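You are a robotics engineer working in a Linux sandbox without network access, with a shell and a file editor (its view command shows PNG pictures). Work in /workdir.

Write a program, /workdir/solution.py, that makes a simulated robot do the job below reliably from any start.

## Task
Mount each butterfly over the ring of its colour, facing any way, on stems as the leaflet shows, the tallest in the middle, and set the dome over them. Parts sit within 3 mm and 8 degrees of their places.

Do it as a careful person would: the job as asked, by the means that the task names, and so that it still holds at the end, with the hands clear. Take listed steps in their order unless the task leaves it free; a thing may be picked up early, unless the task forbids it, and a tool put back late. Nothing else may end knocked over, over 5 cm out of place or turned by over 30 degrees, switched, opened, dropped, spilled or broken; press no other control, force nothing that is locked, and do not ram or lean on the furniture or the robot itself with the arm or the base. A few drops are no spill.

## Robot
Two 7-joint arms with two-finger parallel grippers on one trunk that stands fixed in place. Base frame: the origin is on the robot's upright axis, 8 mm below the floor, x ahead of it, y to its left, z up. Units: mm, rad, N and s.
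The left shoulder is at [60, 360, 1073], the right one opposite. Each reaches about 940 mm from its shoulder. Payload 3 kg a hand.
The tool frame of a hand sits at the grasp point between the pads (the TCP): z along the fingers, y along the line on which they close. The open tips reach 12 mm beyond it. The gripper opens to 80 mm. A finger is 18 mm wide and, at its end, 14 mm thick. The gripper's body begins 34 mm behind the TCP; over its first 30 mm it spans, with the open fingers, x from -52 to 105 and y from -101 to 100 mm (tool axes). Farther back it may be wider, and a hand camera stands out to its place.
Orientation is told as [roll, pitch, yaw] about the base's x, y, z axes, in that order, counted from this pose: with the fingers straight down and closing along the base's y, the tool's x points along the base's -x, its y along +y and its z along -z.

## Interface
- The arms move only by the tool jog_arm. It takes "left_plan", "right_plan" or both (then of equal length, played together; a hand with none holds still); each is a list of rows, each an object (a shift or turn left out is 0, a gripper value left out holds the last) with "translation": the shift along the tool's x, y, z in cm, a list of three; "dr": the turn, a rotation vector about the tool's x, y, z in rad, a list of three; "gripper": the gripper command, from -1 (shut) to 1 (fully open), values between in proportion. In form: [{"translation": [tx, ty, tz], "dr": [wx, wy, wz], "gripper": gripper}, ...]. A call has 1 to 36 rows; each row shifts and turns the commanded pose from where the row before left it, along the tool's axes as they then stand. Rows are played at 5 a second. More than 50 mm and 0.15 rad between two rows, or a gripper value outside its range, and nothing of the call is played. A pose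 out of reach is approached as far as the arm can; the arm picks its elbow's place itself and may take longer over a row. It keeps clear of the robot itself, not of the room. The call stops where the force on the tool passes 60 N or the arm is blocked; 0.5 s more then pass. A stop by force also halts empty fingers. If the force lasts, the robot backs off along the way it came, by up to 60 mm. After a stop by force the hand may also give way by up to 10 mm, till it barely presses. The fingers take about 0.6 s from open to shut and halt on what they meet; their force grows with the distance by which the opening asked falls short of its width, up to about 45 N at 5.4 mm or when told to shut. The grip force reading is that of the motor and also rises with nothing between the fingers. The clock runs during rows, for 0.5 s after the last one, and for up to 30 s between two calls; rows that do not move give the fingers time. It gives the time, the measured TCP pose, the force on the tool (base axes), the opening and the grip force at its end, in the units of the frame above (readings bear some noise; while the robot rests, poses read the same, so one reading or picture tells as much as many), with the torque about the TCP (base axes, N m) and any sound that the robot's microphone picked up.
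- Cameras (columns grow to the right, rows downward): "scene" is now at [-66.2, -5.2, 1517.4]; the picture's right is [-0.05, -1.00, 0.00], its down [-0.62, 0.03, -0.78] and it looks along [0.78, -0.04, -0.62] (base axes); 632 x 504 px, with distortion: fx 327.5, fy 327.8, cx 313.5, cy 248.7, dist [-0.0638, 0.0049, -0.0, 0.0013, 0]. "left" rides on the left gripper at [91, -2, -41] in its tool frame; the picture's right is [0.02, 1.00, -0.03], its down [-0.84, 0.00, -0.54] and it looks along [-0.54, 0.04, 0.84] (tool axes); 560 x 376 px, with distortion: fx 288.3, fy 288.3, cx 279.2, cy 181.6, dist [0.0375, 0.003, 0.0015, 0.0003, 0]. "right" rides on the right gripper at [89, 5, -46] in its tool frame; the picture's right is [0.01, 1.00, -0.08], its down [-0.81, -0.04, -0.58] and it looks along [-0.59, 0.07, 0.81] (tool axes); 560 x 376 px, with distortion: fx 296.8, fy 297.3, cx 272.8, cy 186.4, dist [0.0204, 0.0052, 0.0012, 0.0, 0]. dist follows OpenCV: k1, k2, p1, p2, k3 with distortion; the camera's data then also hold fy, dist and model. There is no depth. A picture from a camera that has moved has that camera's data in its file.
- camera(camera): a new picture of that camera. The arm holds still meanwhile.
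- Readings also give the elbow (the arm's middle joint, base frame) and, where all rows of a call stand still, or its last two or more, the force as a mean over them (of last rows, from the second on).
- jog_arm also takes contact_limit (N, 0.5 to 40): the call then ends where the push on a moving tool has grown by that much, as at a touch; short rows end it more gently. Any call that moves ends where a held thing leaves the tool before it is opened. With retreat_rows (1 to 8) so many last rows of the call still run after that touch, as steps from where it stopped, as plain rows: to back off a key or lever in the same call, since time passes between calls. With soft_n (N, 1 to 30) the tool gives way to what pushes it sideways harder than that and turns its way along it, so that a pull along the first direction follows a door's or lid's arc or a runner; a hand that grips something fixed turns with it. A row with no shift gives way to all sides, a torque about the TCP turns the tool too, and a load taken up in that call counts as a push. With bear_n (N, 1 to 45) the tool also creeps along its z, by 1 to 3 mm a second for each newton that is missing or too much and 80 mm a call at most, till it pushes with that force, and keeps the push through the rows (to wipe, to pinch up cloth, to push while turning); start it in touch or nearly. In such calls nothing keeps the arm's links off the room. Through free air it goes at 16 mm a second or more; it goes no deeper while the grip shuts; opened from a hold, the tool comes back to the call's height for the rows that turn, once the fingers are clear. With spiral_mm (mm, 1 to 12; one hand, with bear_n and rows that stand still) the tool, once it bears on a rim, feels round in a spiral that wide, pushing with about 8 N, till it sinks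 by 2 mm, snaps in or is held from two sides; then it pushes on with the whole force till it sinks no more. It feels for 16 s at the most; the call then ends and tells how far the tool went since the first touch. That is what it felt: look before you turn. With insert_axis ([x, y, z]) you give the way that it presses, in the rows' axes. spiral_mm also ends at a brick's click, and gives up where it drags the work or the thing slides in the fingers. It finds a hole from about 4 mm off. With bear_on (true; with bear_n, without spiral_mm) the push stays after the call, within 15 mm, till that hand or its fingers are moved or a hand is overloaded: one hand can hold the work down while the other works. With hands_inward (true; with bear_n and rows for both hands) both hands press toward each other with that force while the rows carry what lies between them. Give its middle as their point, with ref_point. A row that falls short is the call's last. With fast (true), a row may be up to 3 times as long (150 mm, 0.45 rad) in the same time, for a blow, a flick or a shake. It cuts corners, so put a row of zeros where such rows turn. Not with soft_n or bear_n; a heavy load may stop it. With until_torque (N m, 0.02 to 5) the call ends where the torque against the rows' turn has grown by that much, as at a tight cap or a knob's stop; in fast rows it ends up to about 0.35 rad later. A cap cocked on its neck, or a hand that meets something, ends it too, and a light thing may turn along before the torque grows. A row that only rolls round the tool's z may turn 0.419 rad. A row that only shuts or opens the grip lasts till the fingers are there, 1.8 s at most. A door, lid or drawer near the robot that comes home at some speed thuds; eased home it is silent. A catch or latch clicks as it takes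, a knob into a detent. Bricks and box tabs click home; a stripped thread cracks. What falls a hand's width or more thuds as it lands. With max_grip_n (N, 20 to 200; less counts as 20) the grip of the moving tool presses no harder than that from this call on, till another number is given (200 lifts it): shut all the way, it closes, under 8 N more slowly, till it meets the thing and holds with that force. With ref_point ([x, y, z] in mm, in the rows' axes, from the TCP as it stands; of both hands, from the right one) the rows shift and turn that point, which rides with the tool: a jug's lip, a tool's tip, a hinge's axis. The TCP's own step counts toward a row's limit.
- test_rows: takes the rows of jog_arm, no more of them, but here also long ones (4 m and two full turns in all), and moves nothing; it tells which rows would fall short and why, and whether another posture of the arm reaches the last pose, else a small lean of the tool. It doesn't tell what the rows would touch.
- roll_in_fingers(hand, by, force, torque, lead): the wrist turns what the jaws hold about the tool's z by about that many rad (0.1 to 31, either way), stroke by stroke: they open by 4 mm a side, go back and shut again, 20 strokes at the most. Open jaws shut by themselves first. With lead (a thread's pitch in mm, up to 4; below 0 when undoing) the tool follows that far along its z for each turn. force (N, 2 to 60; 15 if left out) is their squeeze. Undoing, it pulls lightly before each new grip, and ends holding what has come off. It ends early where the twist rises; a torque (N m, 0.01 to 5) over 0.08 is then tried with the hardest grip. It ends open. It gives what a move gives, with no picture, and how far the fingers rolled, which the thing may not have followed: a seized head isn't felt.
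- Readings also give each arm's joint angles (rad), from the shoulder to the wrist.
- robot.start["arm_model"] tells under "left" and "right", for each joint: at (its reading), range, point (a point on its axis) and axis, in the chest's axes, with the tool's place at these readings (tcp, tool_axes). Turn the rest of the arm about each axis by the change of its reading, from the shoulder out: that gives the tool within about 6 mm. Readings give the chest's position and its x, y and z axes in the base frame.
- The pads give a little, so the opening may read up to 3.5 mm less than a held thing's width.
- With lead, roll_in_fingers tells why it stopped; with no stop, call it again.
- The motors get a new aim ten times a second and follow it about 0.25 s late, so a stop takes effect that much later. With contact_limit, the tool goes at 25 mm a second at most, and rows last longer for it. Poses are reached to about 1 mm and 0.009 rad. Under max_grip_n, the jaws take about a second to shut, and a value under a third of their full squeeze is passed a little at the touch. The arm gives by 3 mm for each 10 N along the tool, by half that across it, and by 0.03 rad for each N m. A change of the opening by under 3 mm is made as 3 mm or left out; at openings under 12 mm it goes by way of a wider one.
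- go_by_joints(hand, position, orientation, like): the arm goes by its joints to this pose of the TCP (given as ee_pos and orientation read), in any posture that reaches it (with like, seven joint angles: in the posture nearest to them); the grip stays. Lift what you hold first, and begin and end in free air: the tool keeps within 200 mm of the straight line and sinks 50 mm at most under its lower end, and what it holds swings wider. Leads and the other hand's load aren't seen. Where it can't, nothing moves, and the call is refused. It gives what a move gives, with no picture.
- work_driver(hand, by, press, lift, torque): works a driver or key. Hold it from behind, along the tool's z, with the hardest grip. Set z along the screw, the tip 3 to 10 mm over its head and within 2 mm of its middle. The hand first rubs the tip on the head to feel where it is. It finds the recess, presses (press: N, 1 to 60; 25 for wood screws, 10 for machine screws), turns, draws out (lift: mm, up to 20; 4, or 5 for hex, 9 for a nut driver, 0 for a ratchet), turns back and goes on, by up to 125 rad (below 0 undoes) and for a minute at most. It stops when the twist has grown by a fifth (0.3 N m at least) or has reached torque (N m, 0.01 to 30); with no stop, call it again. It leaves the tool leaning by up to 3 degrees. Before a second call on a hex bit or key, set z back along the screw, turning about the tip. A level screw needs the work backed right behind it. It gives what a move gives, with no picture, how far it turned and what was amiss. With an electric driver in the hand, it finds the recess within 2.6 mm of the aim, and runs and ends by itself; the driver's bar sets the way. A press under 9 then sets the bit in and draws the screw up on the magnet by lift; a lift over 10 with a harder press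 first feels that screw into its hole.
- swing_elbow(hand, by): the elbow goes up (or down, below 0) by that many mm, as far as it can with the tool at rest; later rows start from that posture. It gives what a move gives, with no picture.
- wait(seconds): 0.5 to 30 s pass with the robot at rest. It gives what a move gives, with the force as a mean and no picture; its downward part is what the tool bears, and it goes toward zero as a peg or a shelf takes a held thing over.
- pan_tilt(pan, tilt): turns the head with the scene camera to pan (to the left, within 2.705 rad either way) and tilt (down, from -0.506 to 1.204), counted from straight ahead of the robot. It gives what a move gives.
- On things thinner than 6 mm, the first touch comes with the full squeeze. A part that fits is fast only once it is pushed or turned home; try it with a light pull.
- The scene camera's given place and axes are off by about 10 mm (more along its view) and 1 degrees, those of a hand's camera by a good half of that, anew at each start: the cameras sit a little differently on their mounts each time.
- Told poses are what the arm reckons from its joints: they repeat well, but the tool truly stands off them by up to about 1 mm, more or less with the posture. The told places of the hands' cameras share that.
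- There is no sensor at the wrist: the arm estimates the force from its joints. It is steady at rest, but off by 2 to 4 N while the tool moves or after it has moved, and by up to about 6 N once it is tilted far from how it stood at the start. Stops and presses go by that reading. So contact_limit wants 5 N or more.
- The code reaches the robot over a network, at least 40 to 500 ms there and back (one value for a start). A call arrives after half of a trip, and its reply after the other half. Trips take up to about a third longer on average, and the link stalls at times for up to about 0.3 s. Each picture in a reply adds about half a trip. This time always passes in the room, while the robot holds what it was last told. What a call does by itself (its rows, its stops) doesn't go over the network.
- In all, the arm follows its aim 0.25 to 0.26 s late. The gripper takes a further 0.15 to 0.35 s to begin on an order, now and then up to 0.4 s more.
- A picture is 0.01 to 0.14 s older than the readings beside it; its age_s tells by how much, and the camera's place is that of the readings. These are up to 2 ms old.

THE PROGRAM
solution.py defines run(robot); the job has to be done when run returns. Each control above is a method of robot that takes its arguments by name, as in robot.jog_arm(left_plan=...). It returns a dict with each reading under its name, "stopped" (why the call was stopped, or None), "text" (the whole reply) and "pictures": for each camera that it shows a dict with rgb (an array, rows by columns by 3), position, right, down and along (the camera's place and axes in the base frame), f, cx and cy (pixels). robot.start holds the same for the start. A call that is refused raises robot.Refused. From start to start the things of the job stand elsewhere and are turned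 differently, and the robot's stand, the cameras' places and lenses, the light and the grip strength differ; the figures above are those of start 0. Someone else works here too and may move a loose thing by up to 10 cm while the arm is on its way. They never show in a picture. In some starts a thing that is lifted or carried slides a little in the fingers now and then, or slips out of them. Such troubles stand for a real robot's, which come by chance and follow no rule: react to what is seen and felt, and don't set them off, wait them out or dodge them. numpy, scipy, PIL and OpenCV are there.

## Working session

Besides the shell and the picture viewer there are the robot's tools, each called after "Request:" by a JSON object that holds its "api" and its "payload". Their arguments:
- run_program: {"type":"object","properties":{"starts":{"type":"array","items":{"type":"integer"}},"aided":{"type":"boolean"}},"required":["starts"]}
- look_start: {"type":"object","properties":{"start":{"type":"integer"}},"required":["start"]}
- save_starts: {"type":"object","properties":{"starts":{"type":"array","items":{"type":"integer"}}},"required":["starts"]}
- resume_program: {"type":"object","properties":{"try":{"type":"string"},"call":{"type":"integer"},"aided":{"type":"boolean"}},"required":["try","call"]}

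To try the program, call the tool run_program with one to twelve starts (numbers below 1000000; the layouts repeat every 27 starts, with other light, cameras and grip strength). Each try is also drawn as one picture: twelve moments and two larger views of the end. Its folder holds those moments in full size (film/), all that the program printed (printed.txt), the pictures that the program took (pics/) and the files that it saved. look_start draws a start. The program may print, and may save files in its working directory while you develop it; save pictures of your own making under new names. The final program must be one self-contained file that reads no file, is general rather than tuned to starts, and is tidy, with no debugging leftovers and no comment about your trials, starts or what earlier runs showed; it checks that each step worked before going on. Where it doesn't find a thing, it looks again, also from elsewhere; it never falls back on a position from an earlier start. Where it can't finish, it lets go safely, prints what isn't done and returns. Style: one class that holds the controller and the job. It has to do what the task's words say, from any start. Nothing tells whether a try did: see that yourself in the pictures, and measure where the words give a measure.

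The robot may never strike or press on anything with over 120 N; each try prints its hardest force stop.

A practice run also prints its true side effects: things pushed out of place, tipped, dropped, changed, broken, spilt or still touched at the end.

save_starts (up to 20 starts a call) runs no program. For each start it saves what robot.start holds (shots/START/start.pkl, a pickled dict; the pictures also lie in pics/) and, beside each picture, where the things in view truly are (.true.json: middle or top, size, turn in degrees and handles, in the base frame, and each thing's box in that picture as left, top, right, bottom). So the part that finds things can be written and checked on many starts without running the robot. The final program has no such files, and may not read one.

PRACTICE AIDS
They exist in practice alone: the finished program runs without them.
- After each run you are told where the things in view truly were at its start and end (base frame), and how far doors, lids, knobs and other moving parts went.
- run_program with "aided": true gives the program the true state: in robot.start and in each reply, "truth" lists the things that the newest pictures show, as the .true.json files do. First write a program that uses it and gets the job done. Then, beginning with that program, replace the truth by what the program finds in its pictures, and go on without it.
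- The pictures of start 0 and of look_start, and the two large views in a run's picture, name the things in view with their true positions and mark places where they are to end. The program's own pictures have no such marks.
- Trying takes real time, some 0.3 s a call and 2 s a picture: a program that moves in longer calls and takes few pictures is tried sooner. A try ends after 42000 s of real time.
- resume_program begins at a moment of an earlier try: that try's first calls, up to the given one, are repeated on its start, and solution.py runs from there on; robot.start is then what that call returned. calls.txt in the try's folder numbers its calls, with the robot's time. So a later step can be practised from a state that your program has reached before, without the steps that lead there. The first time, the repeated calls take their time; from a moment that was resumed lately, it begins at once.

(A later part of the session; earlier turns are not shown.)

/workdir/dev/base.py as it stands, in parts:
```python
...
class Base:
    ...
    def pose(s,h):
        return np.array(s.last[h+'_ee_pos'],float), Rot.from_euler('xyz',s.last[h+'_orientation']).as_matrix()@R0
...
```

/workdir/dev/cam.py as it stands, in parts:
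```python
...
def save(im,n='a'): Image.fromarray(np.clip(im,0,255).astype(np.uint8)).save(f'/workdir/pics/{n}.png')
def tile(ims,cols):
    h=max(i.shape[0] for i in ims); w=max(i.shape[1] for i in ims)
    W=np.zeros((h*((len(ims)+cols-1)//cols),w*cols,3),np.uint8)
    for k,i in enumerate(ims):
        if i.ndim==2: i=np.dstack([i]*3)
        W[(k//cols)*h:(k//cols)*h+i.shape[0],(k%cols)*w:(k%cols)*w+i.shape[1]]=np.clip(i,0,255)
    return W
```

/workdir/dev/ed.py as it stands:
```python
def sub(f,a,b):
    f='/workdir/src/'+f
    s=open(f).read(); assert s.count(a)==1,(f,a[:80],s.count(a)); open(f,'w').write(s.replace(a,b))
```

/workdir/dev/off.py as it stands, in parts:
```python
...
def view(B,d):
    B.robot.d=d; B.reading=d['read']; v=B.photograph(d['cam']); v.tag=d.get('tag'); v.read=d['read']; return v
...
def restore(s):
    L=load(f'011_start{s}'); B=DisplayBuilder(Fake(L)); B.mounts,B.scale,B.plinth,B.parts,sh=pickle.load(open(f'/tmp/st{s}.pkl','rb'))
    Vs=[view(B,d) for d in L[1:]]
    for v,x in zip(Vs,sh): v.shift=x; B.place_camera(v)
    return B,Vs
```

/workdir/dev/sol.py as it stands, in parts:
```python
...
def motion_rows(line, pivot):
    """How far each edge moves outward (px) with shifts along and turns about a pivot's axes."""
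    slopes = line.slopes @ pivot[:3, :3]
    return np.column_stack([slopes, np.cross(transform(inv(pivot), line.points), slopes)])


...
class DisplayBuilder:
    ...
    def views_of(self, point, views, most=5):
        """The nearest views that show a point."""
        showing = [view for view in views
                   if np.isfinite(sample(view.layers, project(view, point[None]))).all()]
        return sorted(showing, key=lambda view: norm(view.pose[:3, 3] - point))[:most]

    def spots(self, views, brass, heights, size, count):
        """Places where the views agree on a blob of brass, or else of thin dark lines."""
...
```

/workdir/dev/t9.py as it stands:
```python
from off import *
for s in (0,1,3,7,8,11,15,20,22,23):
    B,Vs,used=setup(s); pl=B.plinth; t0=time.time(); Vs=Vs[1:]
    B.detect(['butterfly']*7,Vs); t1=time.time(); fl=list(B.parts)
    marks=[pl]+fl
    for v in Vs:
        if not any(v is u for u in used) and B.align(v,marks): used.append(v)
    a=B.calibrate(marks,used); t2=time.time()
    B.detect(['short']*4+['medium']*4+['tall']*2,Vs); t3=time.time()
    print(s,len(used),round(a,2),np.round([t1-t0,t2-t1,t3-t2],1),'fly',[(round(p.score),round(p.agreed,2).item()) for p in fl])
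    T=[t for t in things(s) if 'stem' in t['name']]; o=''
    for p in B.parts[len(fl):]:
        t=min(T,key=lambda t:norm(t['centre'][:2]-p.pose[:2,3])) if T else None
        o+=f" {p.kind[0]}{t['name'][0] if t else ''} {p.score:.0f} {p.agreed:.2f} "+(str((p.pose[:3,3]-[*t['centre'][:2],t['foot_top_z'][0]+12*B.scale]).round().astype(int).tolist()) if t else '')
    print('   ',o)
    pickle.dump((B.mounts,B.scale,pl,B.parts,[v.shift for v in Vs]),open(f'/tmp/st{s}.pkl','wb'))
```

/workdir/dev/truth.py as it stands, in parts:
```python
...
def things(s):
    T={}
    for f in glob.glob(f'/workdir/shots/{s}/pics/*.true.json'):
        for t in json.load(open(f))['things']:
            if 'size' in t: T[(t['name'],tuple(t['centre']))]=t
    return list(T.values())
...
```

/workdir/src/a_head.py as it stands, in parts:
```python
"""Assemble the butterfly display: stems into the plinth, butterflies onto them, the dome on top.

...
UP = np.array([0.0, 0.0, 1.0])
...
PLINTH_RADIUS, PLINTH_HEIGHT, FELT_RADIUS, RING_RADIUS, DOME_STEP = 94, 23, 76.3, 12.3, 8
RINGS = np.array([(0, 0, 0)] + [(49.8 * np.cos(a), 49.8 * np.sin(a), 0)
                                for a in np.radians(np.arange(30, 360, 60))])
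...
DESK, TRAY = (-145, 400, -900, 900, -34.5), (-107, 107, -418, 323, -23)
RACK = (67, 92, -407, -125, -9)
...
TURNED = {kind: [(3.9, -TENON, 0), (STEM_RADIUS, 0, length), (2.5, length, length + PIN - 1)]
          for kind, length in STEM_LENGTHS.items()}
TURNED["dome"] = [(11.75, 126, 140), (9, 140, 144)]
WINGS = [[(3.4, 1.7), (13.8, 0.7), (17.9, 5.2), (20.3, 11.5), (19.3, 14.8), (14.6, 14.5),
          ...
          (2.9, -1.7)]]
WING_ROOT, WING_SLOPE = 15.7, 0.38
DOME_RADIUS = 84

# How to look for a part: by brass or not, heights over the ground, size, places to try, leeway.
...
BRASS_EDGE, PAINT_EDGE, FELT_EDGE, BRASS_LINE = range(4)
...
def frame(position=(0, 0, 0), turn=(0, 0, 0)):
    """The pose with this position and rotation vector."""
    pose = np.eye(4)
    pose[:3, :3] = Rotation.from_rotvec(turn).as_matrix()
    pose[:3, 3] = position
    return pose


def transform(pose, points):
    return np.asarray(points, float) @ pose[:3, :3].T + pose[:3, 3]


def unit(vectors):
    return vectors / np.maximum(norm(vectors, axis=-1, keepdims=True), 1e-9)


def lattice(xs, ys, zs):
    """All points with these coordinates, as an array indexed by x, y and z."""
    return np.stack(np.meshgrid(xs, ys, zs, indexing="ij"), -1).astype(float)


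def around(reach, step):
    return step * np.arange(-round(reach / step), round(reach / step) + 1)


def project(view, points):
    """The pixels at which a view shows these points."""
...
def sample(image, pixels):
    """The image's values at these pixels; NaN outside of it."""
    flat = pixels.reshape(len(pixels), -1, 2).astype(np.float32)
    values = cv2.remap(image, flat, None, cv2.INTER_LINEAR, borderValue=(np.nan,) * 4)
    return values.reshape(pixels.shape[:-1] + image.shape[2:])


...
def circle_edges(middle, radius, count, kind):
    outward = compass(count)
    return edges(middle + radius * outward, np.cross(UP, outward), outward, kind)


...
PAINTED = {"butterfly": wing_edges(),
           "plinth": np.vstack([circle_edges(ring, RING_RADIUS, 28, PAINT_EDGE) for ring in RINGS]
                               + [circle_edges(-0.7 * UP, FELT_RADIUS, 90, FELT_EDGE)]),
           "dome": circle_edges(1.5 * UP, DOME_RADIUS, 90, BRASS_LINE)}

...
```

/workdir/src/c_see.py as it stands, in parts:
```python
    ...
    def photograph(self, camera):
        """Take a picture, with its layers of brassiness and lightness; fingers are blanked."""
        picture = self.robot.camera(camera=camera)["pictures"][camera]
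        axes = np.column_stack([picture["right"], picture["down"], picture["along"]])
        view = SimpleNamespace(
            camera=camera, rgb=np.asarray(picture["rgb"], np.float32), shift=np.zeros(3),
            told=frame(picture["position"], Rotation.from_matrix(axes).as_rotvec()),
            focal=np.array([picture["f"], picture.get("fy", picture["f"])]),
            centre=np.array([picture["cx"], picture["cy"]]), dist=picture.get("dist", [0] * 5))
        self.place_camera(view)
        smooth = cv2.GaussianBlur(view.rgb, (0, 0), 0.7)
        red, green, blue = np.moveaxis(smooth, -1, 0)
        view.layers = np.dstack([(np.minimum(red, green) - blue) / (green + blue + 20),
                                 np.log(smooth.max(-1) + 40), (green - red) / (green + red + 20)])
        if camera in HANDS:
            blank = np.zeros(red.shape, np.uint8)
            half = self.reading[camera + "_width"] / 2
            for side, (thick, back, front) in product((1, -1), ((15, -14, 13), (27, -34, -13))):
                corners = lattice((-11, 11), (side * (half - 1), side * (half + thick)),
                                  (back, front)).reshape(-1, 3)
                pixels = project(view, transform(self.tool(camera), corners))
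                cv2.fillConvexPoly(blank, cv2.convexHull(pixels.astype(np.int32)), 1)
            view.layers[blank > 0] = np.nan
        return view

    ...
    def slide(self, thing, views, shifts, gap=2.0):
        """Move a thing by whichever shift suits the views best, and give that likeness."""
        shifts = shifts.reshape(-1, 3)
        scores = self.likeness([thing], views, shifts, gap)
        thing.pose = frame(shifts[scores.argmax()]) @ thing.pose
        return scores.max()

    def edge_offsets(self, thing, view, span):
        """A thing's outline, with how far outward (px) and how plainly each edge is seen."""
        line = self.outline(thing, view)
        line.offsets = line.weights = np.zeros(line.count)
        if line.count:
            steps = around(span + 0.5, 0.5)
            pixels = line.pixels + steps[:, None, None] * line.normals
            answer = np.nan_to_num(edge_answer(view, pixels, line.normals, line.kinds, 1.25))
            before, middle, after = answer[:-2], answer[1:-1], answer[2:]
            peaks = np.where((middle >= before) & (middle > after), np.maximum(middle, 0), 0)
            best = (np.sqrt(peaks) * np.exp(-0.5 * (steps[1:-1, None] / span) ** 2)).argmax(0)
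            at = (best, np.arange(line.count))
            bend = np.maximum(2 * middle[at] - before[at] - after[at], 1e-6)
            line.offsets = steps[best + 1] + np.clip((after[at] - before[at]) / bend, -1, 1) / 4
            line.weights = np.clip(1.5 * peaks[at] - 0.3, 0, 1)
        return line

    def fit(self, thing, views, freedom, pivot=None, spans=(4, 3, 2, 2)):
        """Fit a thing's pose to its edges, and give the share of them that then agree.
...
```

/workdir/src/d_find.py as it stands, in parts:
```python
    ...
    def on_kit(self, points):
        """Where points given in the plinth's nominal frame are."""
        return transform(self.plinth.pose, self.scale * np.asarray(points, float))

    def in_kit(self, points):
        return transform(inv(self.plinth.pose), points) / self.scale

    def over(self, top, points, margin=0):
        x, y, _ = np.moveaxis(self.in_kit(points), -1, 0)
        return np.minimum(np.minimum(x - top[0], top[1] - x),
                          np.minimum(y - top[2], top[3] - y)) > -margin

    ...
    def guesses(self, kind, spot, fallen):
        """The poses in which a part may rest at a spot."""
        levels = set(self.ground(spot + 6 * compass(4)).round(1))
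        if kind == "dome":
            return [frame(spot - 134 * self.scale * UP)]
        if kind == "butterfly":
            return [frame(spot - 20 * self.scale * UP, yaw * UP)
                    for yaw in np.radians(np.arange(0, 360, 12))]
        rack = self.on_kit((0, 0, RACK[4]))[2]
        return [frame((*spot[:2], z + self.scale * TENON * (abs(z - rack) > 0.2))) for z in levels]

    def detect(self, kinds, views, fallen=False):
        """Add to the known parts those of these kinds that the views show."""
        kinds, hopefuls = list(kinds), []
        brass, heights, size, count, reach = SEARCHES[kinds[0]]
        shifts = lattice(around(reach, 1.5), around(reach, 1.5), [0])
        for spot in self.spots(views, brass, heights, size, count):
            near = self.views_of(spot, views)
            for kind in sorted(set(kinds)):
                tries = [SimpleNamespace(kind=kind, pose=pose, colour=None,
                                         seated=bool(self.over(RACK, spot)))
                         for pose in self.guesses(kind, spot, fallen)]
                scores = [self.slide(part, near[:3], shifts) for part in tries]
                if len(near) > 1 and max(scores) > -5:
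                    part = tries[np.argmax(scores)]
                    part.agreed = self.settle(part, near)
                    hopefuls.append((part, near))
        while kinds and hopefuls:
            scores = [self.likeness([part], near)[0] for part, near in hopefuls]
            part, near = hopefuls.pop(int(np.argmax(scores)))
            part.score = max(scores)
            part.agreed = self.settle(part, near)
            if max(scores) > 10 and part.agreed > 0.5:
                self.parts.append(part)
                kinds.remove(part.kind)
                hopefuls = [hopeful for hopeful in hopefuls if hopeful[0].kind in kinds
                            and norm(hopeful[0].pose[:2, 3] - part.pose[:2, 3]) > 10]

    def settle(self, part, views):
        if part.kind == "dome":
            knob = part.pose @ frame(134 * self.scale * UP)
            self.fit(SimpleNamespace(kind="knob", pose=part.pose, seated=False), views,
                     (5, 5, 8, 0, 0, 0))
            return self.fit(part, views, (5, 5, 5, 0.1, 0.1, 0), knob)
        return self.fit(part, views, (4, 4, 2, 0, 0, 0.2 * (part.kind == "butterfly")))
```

View /workdir/pics/a.png

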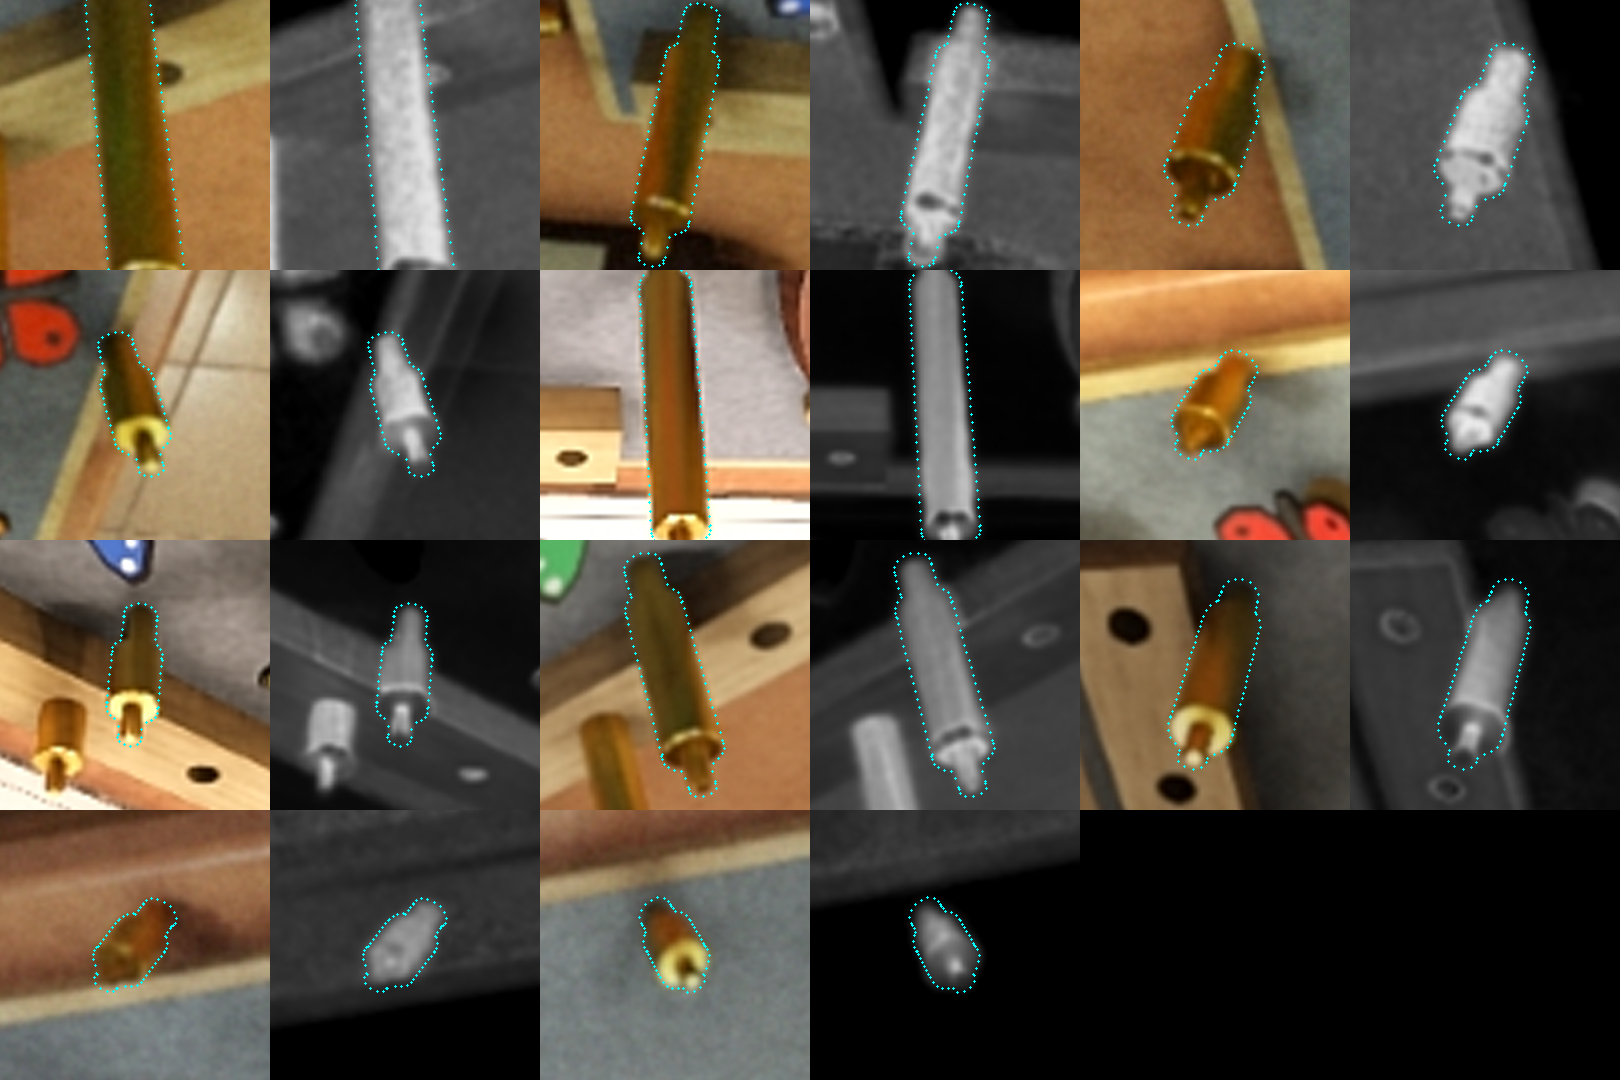

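```bash
cd /workdir/dev; python - <<'E'
from ed import sub
sub('a_head.py','-0.7 * UP','-1.2 * UP')
sub('a_head.py','''np.vstack([circle_edges(ring, RING_RADIUS, 28, PAINT_EDGE) for ring in RINGS]
''','''np.vstack([circle_edges(ring - 0.5 * UP, RING_RADIUS, 28, PAINT_EDGE)
                                for ring in RINGS]
''')
sub('a_head.py','15.7, 0.38','14.2, 0.38')
sub('c_see.py','''        smooth = cv2.GaussianBlur(view.rgb, (0, 0), 0.7)
        red, green, blue = np.moveaxis(smooth, -1, 0)
        view.layers = np.dstack([(np.minimum(red, green) - blue) / (green + blue + 20),
                                 np.log(smooth.max(-1) + 40), (green - red) / (green + red + 20)])
''','''        red, green, blue = np.moveaxis(view.rgb, -1, 0)
        layers = [(np.minimum(red, green) - blue) / (green + blue + 25),
                  np.log(view.rgb.max(-1) + 40), (green - red) / (green + red + 20)]
        view.layers = cv2.GaussianBlur(np.dstack(layers), (0, 0), 0.8)
''')
E
python -W ignore t9.py >/dev/null; cat > t11.py <<'E'
from off import *
from cam import grid
A=[];b=[];W=[];ID=[];RAD=[]
M0=PAINTED['butterfly']
for s in (0,1,3,7,8,11,15,20,22,23):
    B,Vs=restore(s)
    for p in B.parts:
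        if p.kind!='butterfly' or p.score<200: continue
        Ls=[B.edge_offsets(p,v,2) for v in B.views_of(p.pose[:3,3],Vs,4)]
        J=np.vstack([motion_rows(l,p.pose)[:,[0,1,2,5]] for l in Ls]); o=np.concatenate([l.offsets for l in Ls]); w=np.concatenate([l.weights for l in Ls])*(abs(o)<1.5)
        loc=transform(inv(p.pose),np.vstack([l.points for l in Ls]))/B.scale
        i=norm(loc[:,None]-M0[:,:3],axis=2).argmin(1); rad=(J[:,:3]*unit(M0[i,6:9])).sum(1)
        X=np.c_[J[:,2]*abs(loc[:,0]),J[:,2]*loc[:,1],rad,np.ones(len(o)),o]*w[:,None]; Jw=J*w[:,None]
        X-=Jw@np.linalg.lstsq(Jw,X,rcond=None)[0]; A.append(X); ID.append(np.where(w>.7,i,-1)); RAD.append(rad)
A=np.vstack(A); ID=np.concatenate(ID); RAD=np.concatenate(RAD); x=np.linalg.lstsq(A[:,:4],A[:,4],rcond=None)[0]; r=A[:,4]-A[:,:4]@x; print(x.round(3).tolist(),r.std())
print(np.array([np.median(r[ID==i]/RAD[ID==i]) for i in range(len(M0))]).round(1))
ims=[]
for s in (0,1,3,7,8,11,15,20,22,23):
    B,Vs=restore(s); T=[t for t in things(s) if 'dome' in t['name']][0]
    sp=B.spots(Vs,True,[122,134],20,6); print(s,T['centre'],T['foot_top_z'],T['tilt'],round(B.plinth.pose[2,3]-23*B.scale,1),(np.array(sp)-[*T['centre'][:2],T['foot_top_z'][1]])[:3].round().tolist())
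    if s in(15,11):
        v=Vs[1]; c=project(v,sp[0]); ims+=[cv2.resize(cv2.getRectSubPix(v.rgb,(70,70),tuple(c)),(420,420),interpolation=cv2.INTER_CUBIC)]
        v=Vs[2]; c=project(v,sp[0]); ims+=[cv2.resize(cv2.getRectSubPix(v.rgb,(70,70),tuple(c)),(420,420),interpolation=cv2.INTER_CUBIC)]
        ims+=[cv2.resize(v.rgb[:240,130:370],(420,420)),cv2.resize(np.nan_to_num(v.layers[:240,130:370,0])*400+40,(420,420))]
save(tile(ims,4))
E
python -W ignore t11.py
```

```text
[-0.059, 0.014, 0.135, 0.008] 0.3116798617769381
[ 0.1  0.  -0.  -0.1 -0.2 -0.2 -0.   0.  -0.1  0.1  0.1 -0.   0.  -0.  -0.2 -0.1 -0.1  0.   0.1  0.1  0.  -0.   0.3  0.2  0.1 -0.  -0.1 -0.2 -0.2 -0.2 -0.2 -0.1 -0.2 -0.   0.  -0.1 -0.
 -0.1 -0.3 -0.2 -0.2 -0.1 -0.   0.   0.  -0.   0.1  0.1  0.2  0.3  0.2  0.2  0.1 -0.1 -0.1  0.1  0.2  0.2  0.2  0.  -0.   0.1  0.2  0.1  0.  -0.  -0.   0.1  0.2  0.1  0.1 -0.  -0.2 -0.2
  0.1  0.1  0.1  0.1 -0.  -0.1  0.   0.1  0.  -0.  -0.1 -0.1]
0 [830.0, 368.0, 907.0] [827.0, 988.0] 6 841.1 [[-0.0, 4.0, -38.0], [7.0, -784.0, -38.0], [-93.0, -813.0, -26.0]]
1 [850.0, 462.0, 905.0] [831.0, 979.0] 0 832.1 [[-2.0, 2.0, -21.0], [-74.0, -842.0, -33.0], [-209.0, -788.0, -33.0]]
3 [756.0, 275.0, 905.0] [831.0, 978.0] 0 833.2 [[-2.0, 2.0, -20.0], [54.0, -725.0, -31.0], [-17.0, -781.0, -31.0]]
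7 [595.0, 704.0, 895.0] [825.0, 965.0] 0 826.5 [[-1.0, 1.0, -20.0], [185.0, -757.0, -31.0], [2.0, -642.0, -31.0]]
8 [648.0, 407.0, 898.0] [824.0, 972.0] 0 825.2 [[-2.0, 2.0, -21.0], [65.0, -826.0, -33.0], [24.0, -795.0, -21.0]]
11 [814.0, 444.0, 907.0] [820.0, 994.0] 6 835.3 [[-1.0, 6.0, -32.0], [-12.0, 7.0, -19.0], [-147.0, -801.0, -44.0]]
15 [621.0, 462.0, 899.0] [824.0, 973.0] 0 826.9 [[-1.0, 0.0, -19.0], [41.0, -825.0, -31.0], [36.0, -805.0, -19.0]]
20 [670.0, 589.0, 910.0] [838.0, 981.0] 0 840.8 [[-1.0, 1.0, -18.0], [134.0, -747.0, -18.0], [-142.0, -575.0, -30.0]]
22 [726.0, 304.0, 913.0] [827.0, 999.0] 7 842.1 [[-4.0, 8.0, -18.0], [-137.0, -793.0, -42.0], [-12.0, -780.0, -30.0]]
23 [891.0, 319.0, 891.0] [810.0, 972.0] 6 826.2 [[0.0, 3.0, -28.0], [-293.0, -557.0, -27.0], [11.0, 9.0, -27.0]]
```

View /workdir/pics/a.png

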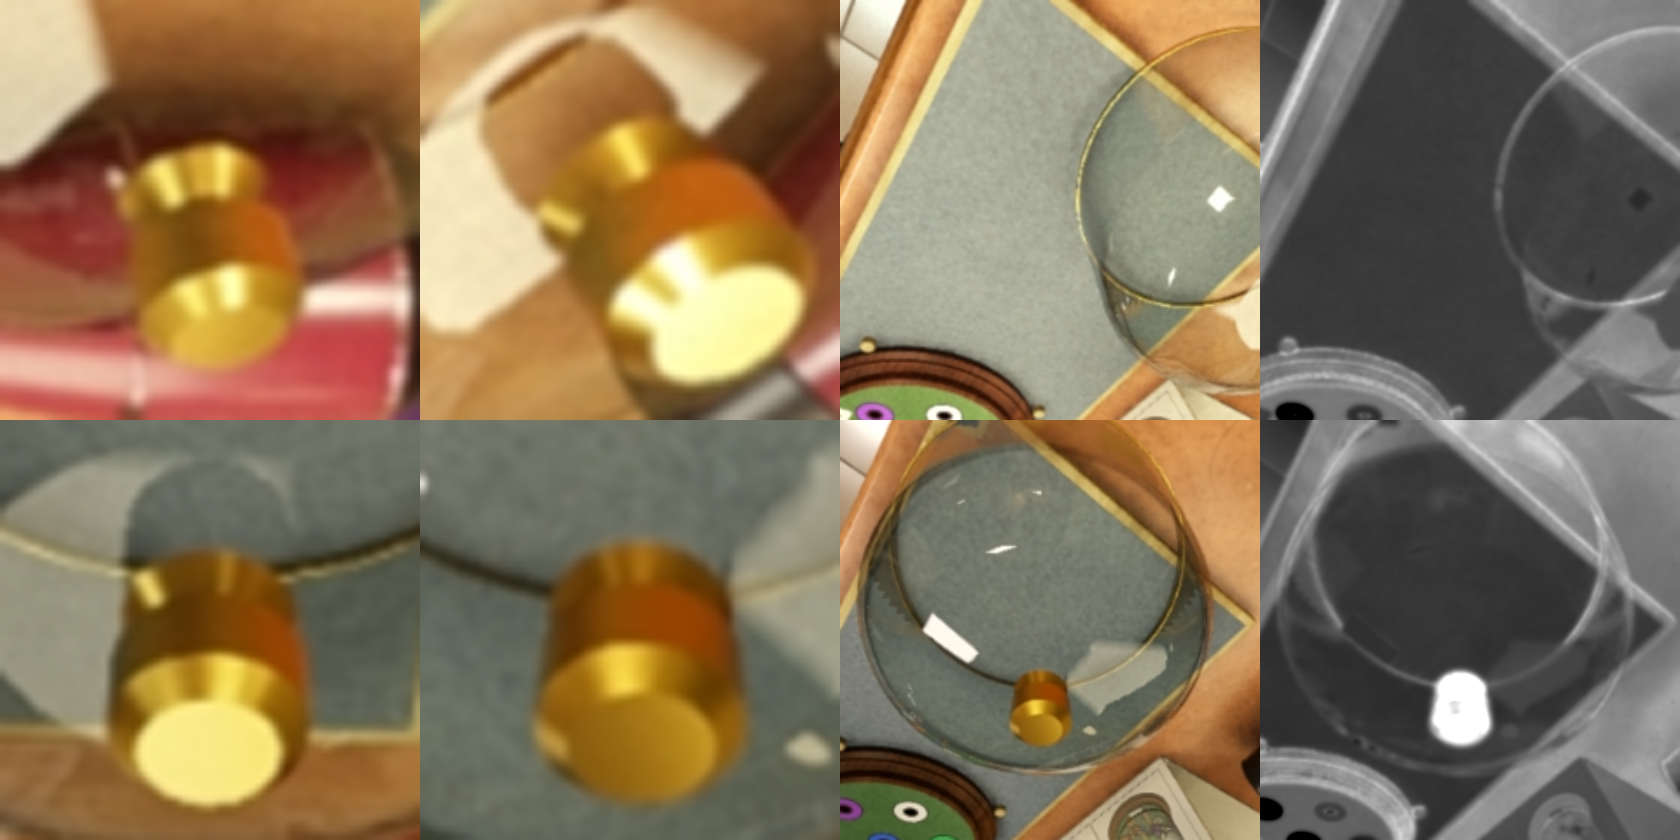

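```bash
cd /workdir/dev; python - <<'E'
from ed import sub
sub('a_head.py','14.2, 0.38','14.9, 0.32')
sub('a_head.py','TURNED["dome"] = [(11.75, 126, 140), (9, 140, 144)]','TURNED["dome"] = TURNED["knob"] = [(11.75, 116, 117), (11.75, 126, 139), (8.5, 143, 144)]')
sub('a_head.py','''FELT_EDGE)]),
           "dome": circle_edges(1.5 * UP, DOME_RADIUS, 90, BRASS_LINE)}''','''FELT_EDGE)])}
PAINTED["dome"] = PAINTED["rim"] = circle_edges(1.5 * UP, DOME_RADIUS, 120, BRASS_LINE)''')
sub('d_find.py','''        if part.kind == "dome":
            knob = part.pose @ frame(134 * self.scale * UP)
            self.fit(SimpleNamespace(kind="knob", pose=part.pose, seated=False), views,
                     (5, 5, 8, 0, 0, 0))
            return self.fit(part, views, (5, 5, 5, 0.1, 0.1, 0), knob)
''','''        if part.kind == "dome":
            knob, rim = (SimpleNamespace(kind=kind, pose=part.pose) for kind in ("knob", "rim"))
            self.slide(knob, views, lattice(around(8, 2), around(8, 2), around(14, 2)))
            rim.pose = knob.pose
            self.slide(rim, views, lattice(around(21, 1.5), around(21, 1.5), around(6, 3)))
            top = transform(knob.pose, KNOB * self.scale * UP)
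            lean = np.cross(UP, unit(top - rim.pose[:3, 3]))
            tries = [frame(top, lean + more) @ frame(-KNOB * self.scale * UP) for more in
                     lattice(around(0.06, 0.02), around(0.06, 0.02), [0]).reshape(-1, 3)]
            self.choose(part, views, tries)
            return self.fit(part, views, (5, 5, 5, 0.1, 0.1, 0))
''')
sub('d_find.py','frame(spot - 134 * self.scale * UP)','frame(spot - KNOB * self.scale * UP)')
sub('a_head.py','DOME_RADIUS = 84\n','DOME_RADIUS, KNOB = 84, 132\n')
sub('c_see.py','''    def edge_offsets(''','''    def choose(self, thing, views, poses, shifts=np.zeros(3)):
        """Give a thing the pose, among these and their shifts, that suits the views best."""
        tried = []
        for thing.pose in poses:
            tried.append((self.slide(thing, views, shifts), thing.pose))
        score, thing.pose = max(tried, key=lambda pair: pair[0])
        return score

    def edge_offsets(''')
sub('d_find.py','''                tries = [SimpleNamespace(kind=kind, pose=pose, colour=None,
                                         seated=bool(self.over(RACK, spot)))
                         for pose in self.guesses(kind, spot, fallen)]
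                scores = [self.slide(part, near[:3], shifts) for part in tries]
                if len(near) > 1 and max(scores) > -5:
                    part = tries[np.argmax(scores)]
                    part.agreed = self.settle(part, near)
''','''                part = SimpleNamespace(kind=kind, colour=None, seated=bool(self.over(RACK, spot)))
                score = self.choose(part, near[:3], self.guesses(kind, spot, fallen), shifts)
                if len(near) > 1 and (score > -5 or kind == "dome"):
                    part.agreed = self.settle(part, near)
''')
open('/workdir/src/d_find.py','a').write('''    def find_leaflet(self, views):
        """The pose of the middle of the leaflet's foot, and its width; None if it isn't seen."""
        xs, ys = np.arange(90, 260, 2), np.arange(-420, 360, 4)
        floor = self.on_kit(lattice(xs, ys, [DESK[4]])[:, :, 0])
        seen = np.ma.masked_invalid([sample(view.rgb + 0 * view.layers, project(view, floor))
                                     for view in views])
        paleness = np.log(np.ma.median(seen, axis=0).filled(0).min(-1) + 20)
        rise = np.clip(paleness[4:] - paleness[:-4], 0, 0.4) - 0.2
        best = (5, None)
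        for row, slope in product(range(8, len(rise)), around(0.25, 0.01)):
            rows = np.clip(np.rint(row + slope * ys / 2).astype(int), 0, len(rise) - 1)
            sums = np.cumsum(rise[rows, np.arange(len(ys))])
            last = (sums - np.minimum.accumulate(sums)).argmax()
            first = sums[:last + 1].argmin()
            if sums[last] - sums[first] > best[0]:
                best = (sums[last] - sums[first], floor[rows[[first, last]] + 2, [first, last]])
        if best[1] is None:
            return None
        across = best[1][1] - best[1][0]
        return frame(best[1].mean(0), np.arctan2(-across[0], across[1]) * UP), norm(across)

''')
E
cat > t12.py <<'E'
from off import *
from scipy.optimize import minimize
ims=[]
for s in (0,1,3,7,8,11,15,20,22,23):
    B,Vs=restore(s); T=[t for t in things(s) if 'dome' in t['name']][0]; t0=time.time()
    B.detect(['dome'],Vs); p=B.parts[-1]
    r=[];
    for v in B.views_of(p.pose[:3,3],Vs):
        l=B.edge_offsets(p,v,2); k=(l.kinds==BRASS_LINE)&(l.weights>.5); r+=list((l.offsets/norm(l.slopes,axis=1))[k])
    P,w=B.find_leaflet(Vs)
    best=[]
    for lean in np.radians(np.arange(8,36,1)):
        g=transform(P@frame(turn=(0,lean,0)),lattice([0],around(w/2-10,2),np.arange(10,200,2))[0])
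        S=np.array([sample(v.layers[...,1].copy(),project(v,g)) for v in Vs]); best.append((np.nanmean(np.nanstd(S,0)),lean))
    lean=min(best)[1]
    g=transform(P@frame(turn=(0,lean,0)),lattice([0],-around(250,1.25),np.arange(330,-20,-1.25))[0].transpose(1,0,2))
    im=np.nan_to_num(sample(Vs[3].rgb,project(Vs[3],g))); im[::40]=(0,255,255); im[:,[int(200-w/2.5),int(200+w/2.5)]]=(0,255,255); ims.append(im)
    print(s,p.kind,round(p.score),round(p.agreed,2),transform(p.pose,72*B.scale*UP)-T['centre'],np.degrees(np.arccos(p.pose[2,2])).round(1),T['tilt'],np.median(r).round(2),round(time.time()-t0,1),'leaf',B.in_kit(P[:3,3]),round(w),np.degrees(lean).round())
save(tile(ims,4))
E
python -W ignore t12.py
```

```text
0 dome 128 0.55 [-0.13  0.17  2.48] 5.7 6 -0.19 1.8 leaf [158.  -66.  -34.5] 400 27.0
1 dome 185 0.54 [0.87 0.44 1.53] 0.3 0 -0.23 1.7 leaf [144.   10.  -34.5] 424 27.0
3 short 24 0.54 [ -32.3  -530.04   13.05] 0.0 0 nan 1.9 leaf [144.   -6.  -34.5] 431 27.0
7 dome 132 0.6 [0.37 0.26 2.73] 0.7 0 0.07 1.3 leaf [148.  -66.  -34.5] 425 28.0
8 short 22 0.69 [ -53.54 -441.38   15.81] 0.0 0 nan 3.0 leaf [130.  -38.  -34.5] 416 28.0
11 dome 156 0.6 [ 0.04 -0.15 -0.01] 6.2 6 -0.01 1.4 leaf [144.  -46.  -34.5] 420 27.0
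15 dome 271 0.58 [0.53 0.34 3.36] 0.3 0 -0.01 1.4 leaf [152.    4.  -34.5] 408 27.0
20 short 31 0.64 [  11.5  -553.71   13.43] 0.0 0 nan 2.6 leaf [145.  -60.  -34.5] 432 27.0
22 dome 149 0.67 [-0.85  0.11  2.46] 6.9 7 -0.14 1.8 leaf [152.  -42.  -34.5] 403 27.0
23 short 139 0.73 [-174.56 -161.73   16.96] 0.0 6 nan 3.4 leaf [172.  -26.  -34.5] 399 27.0
```

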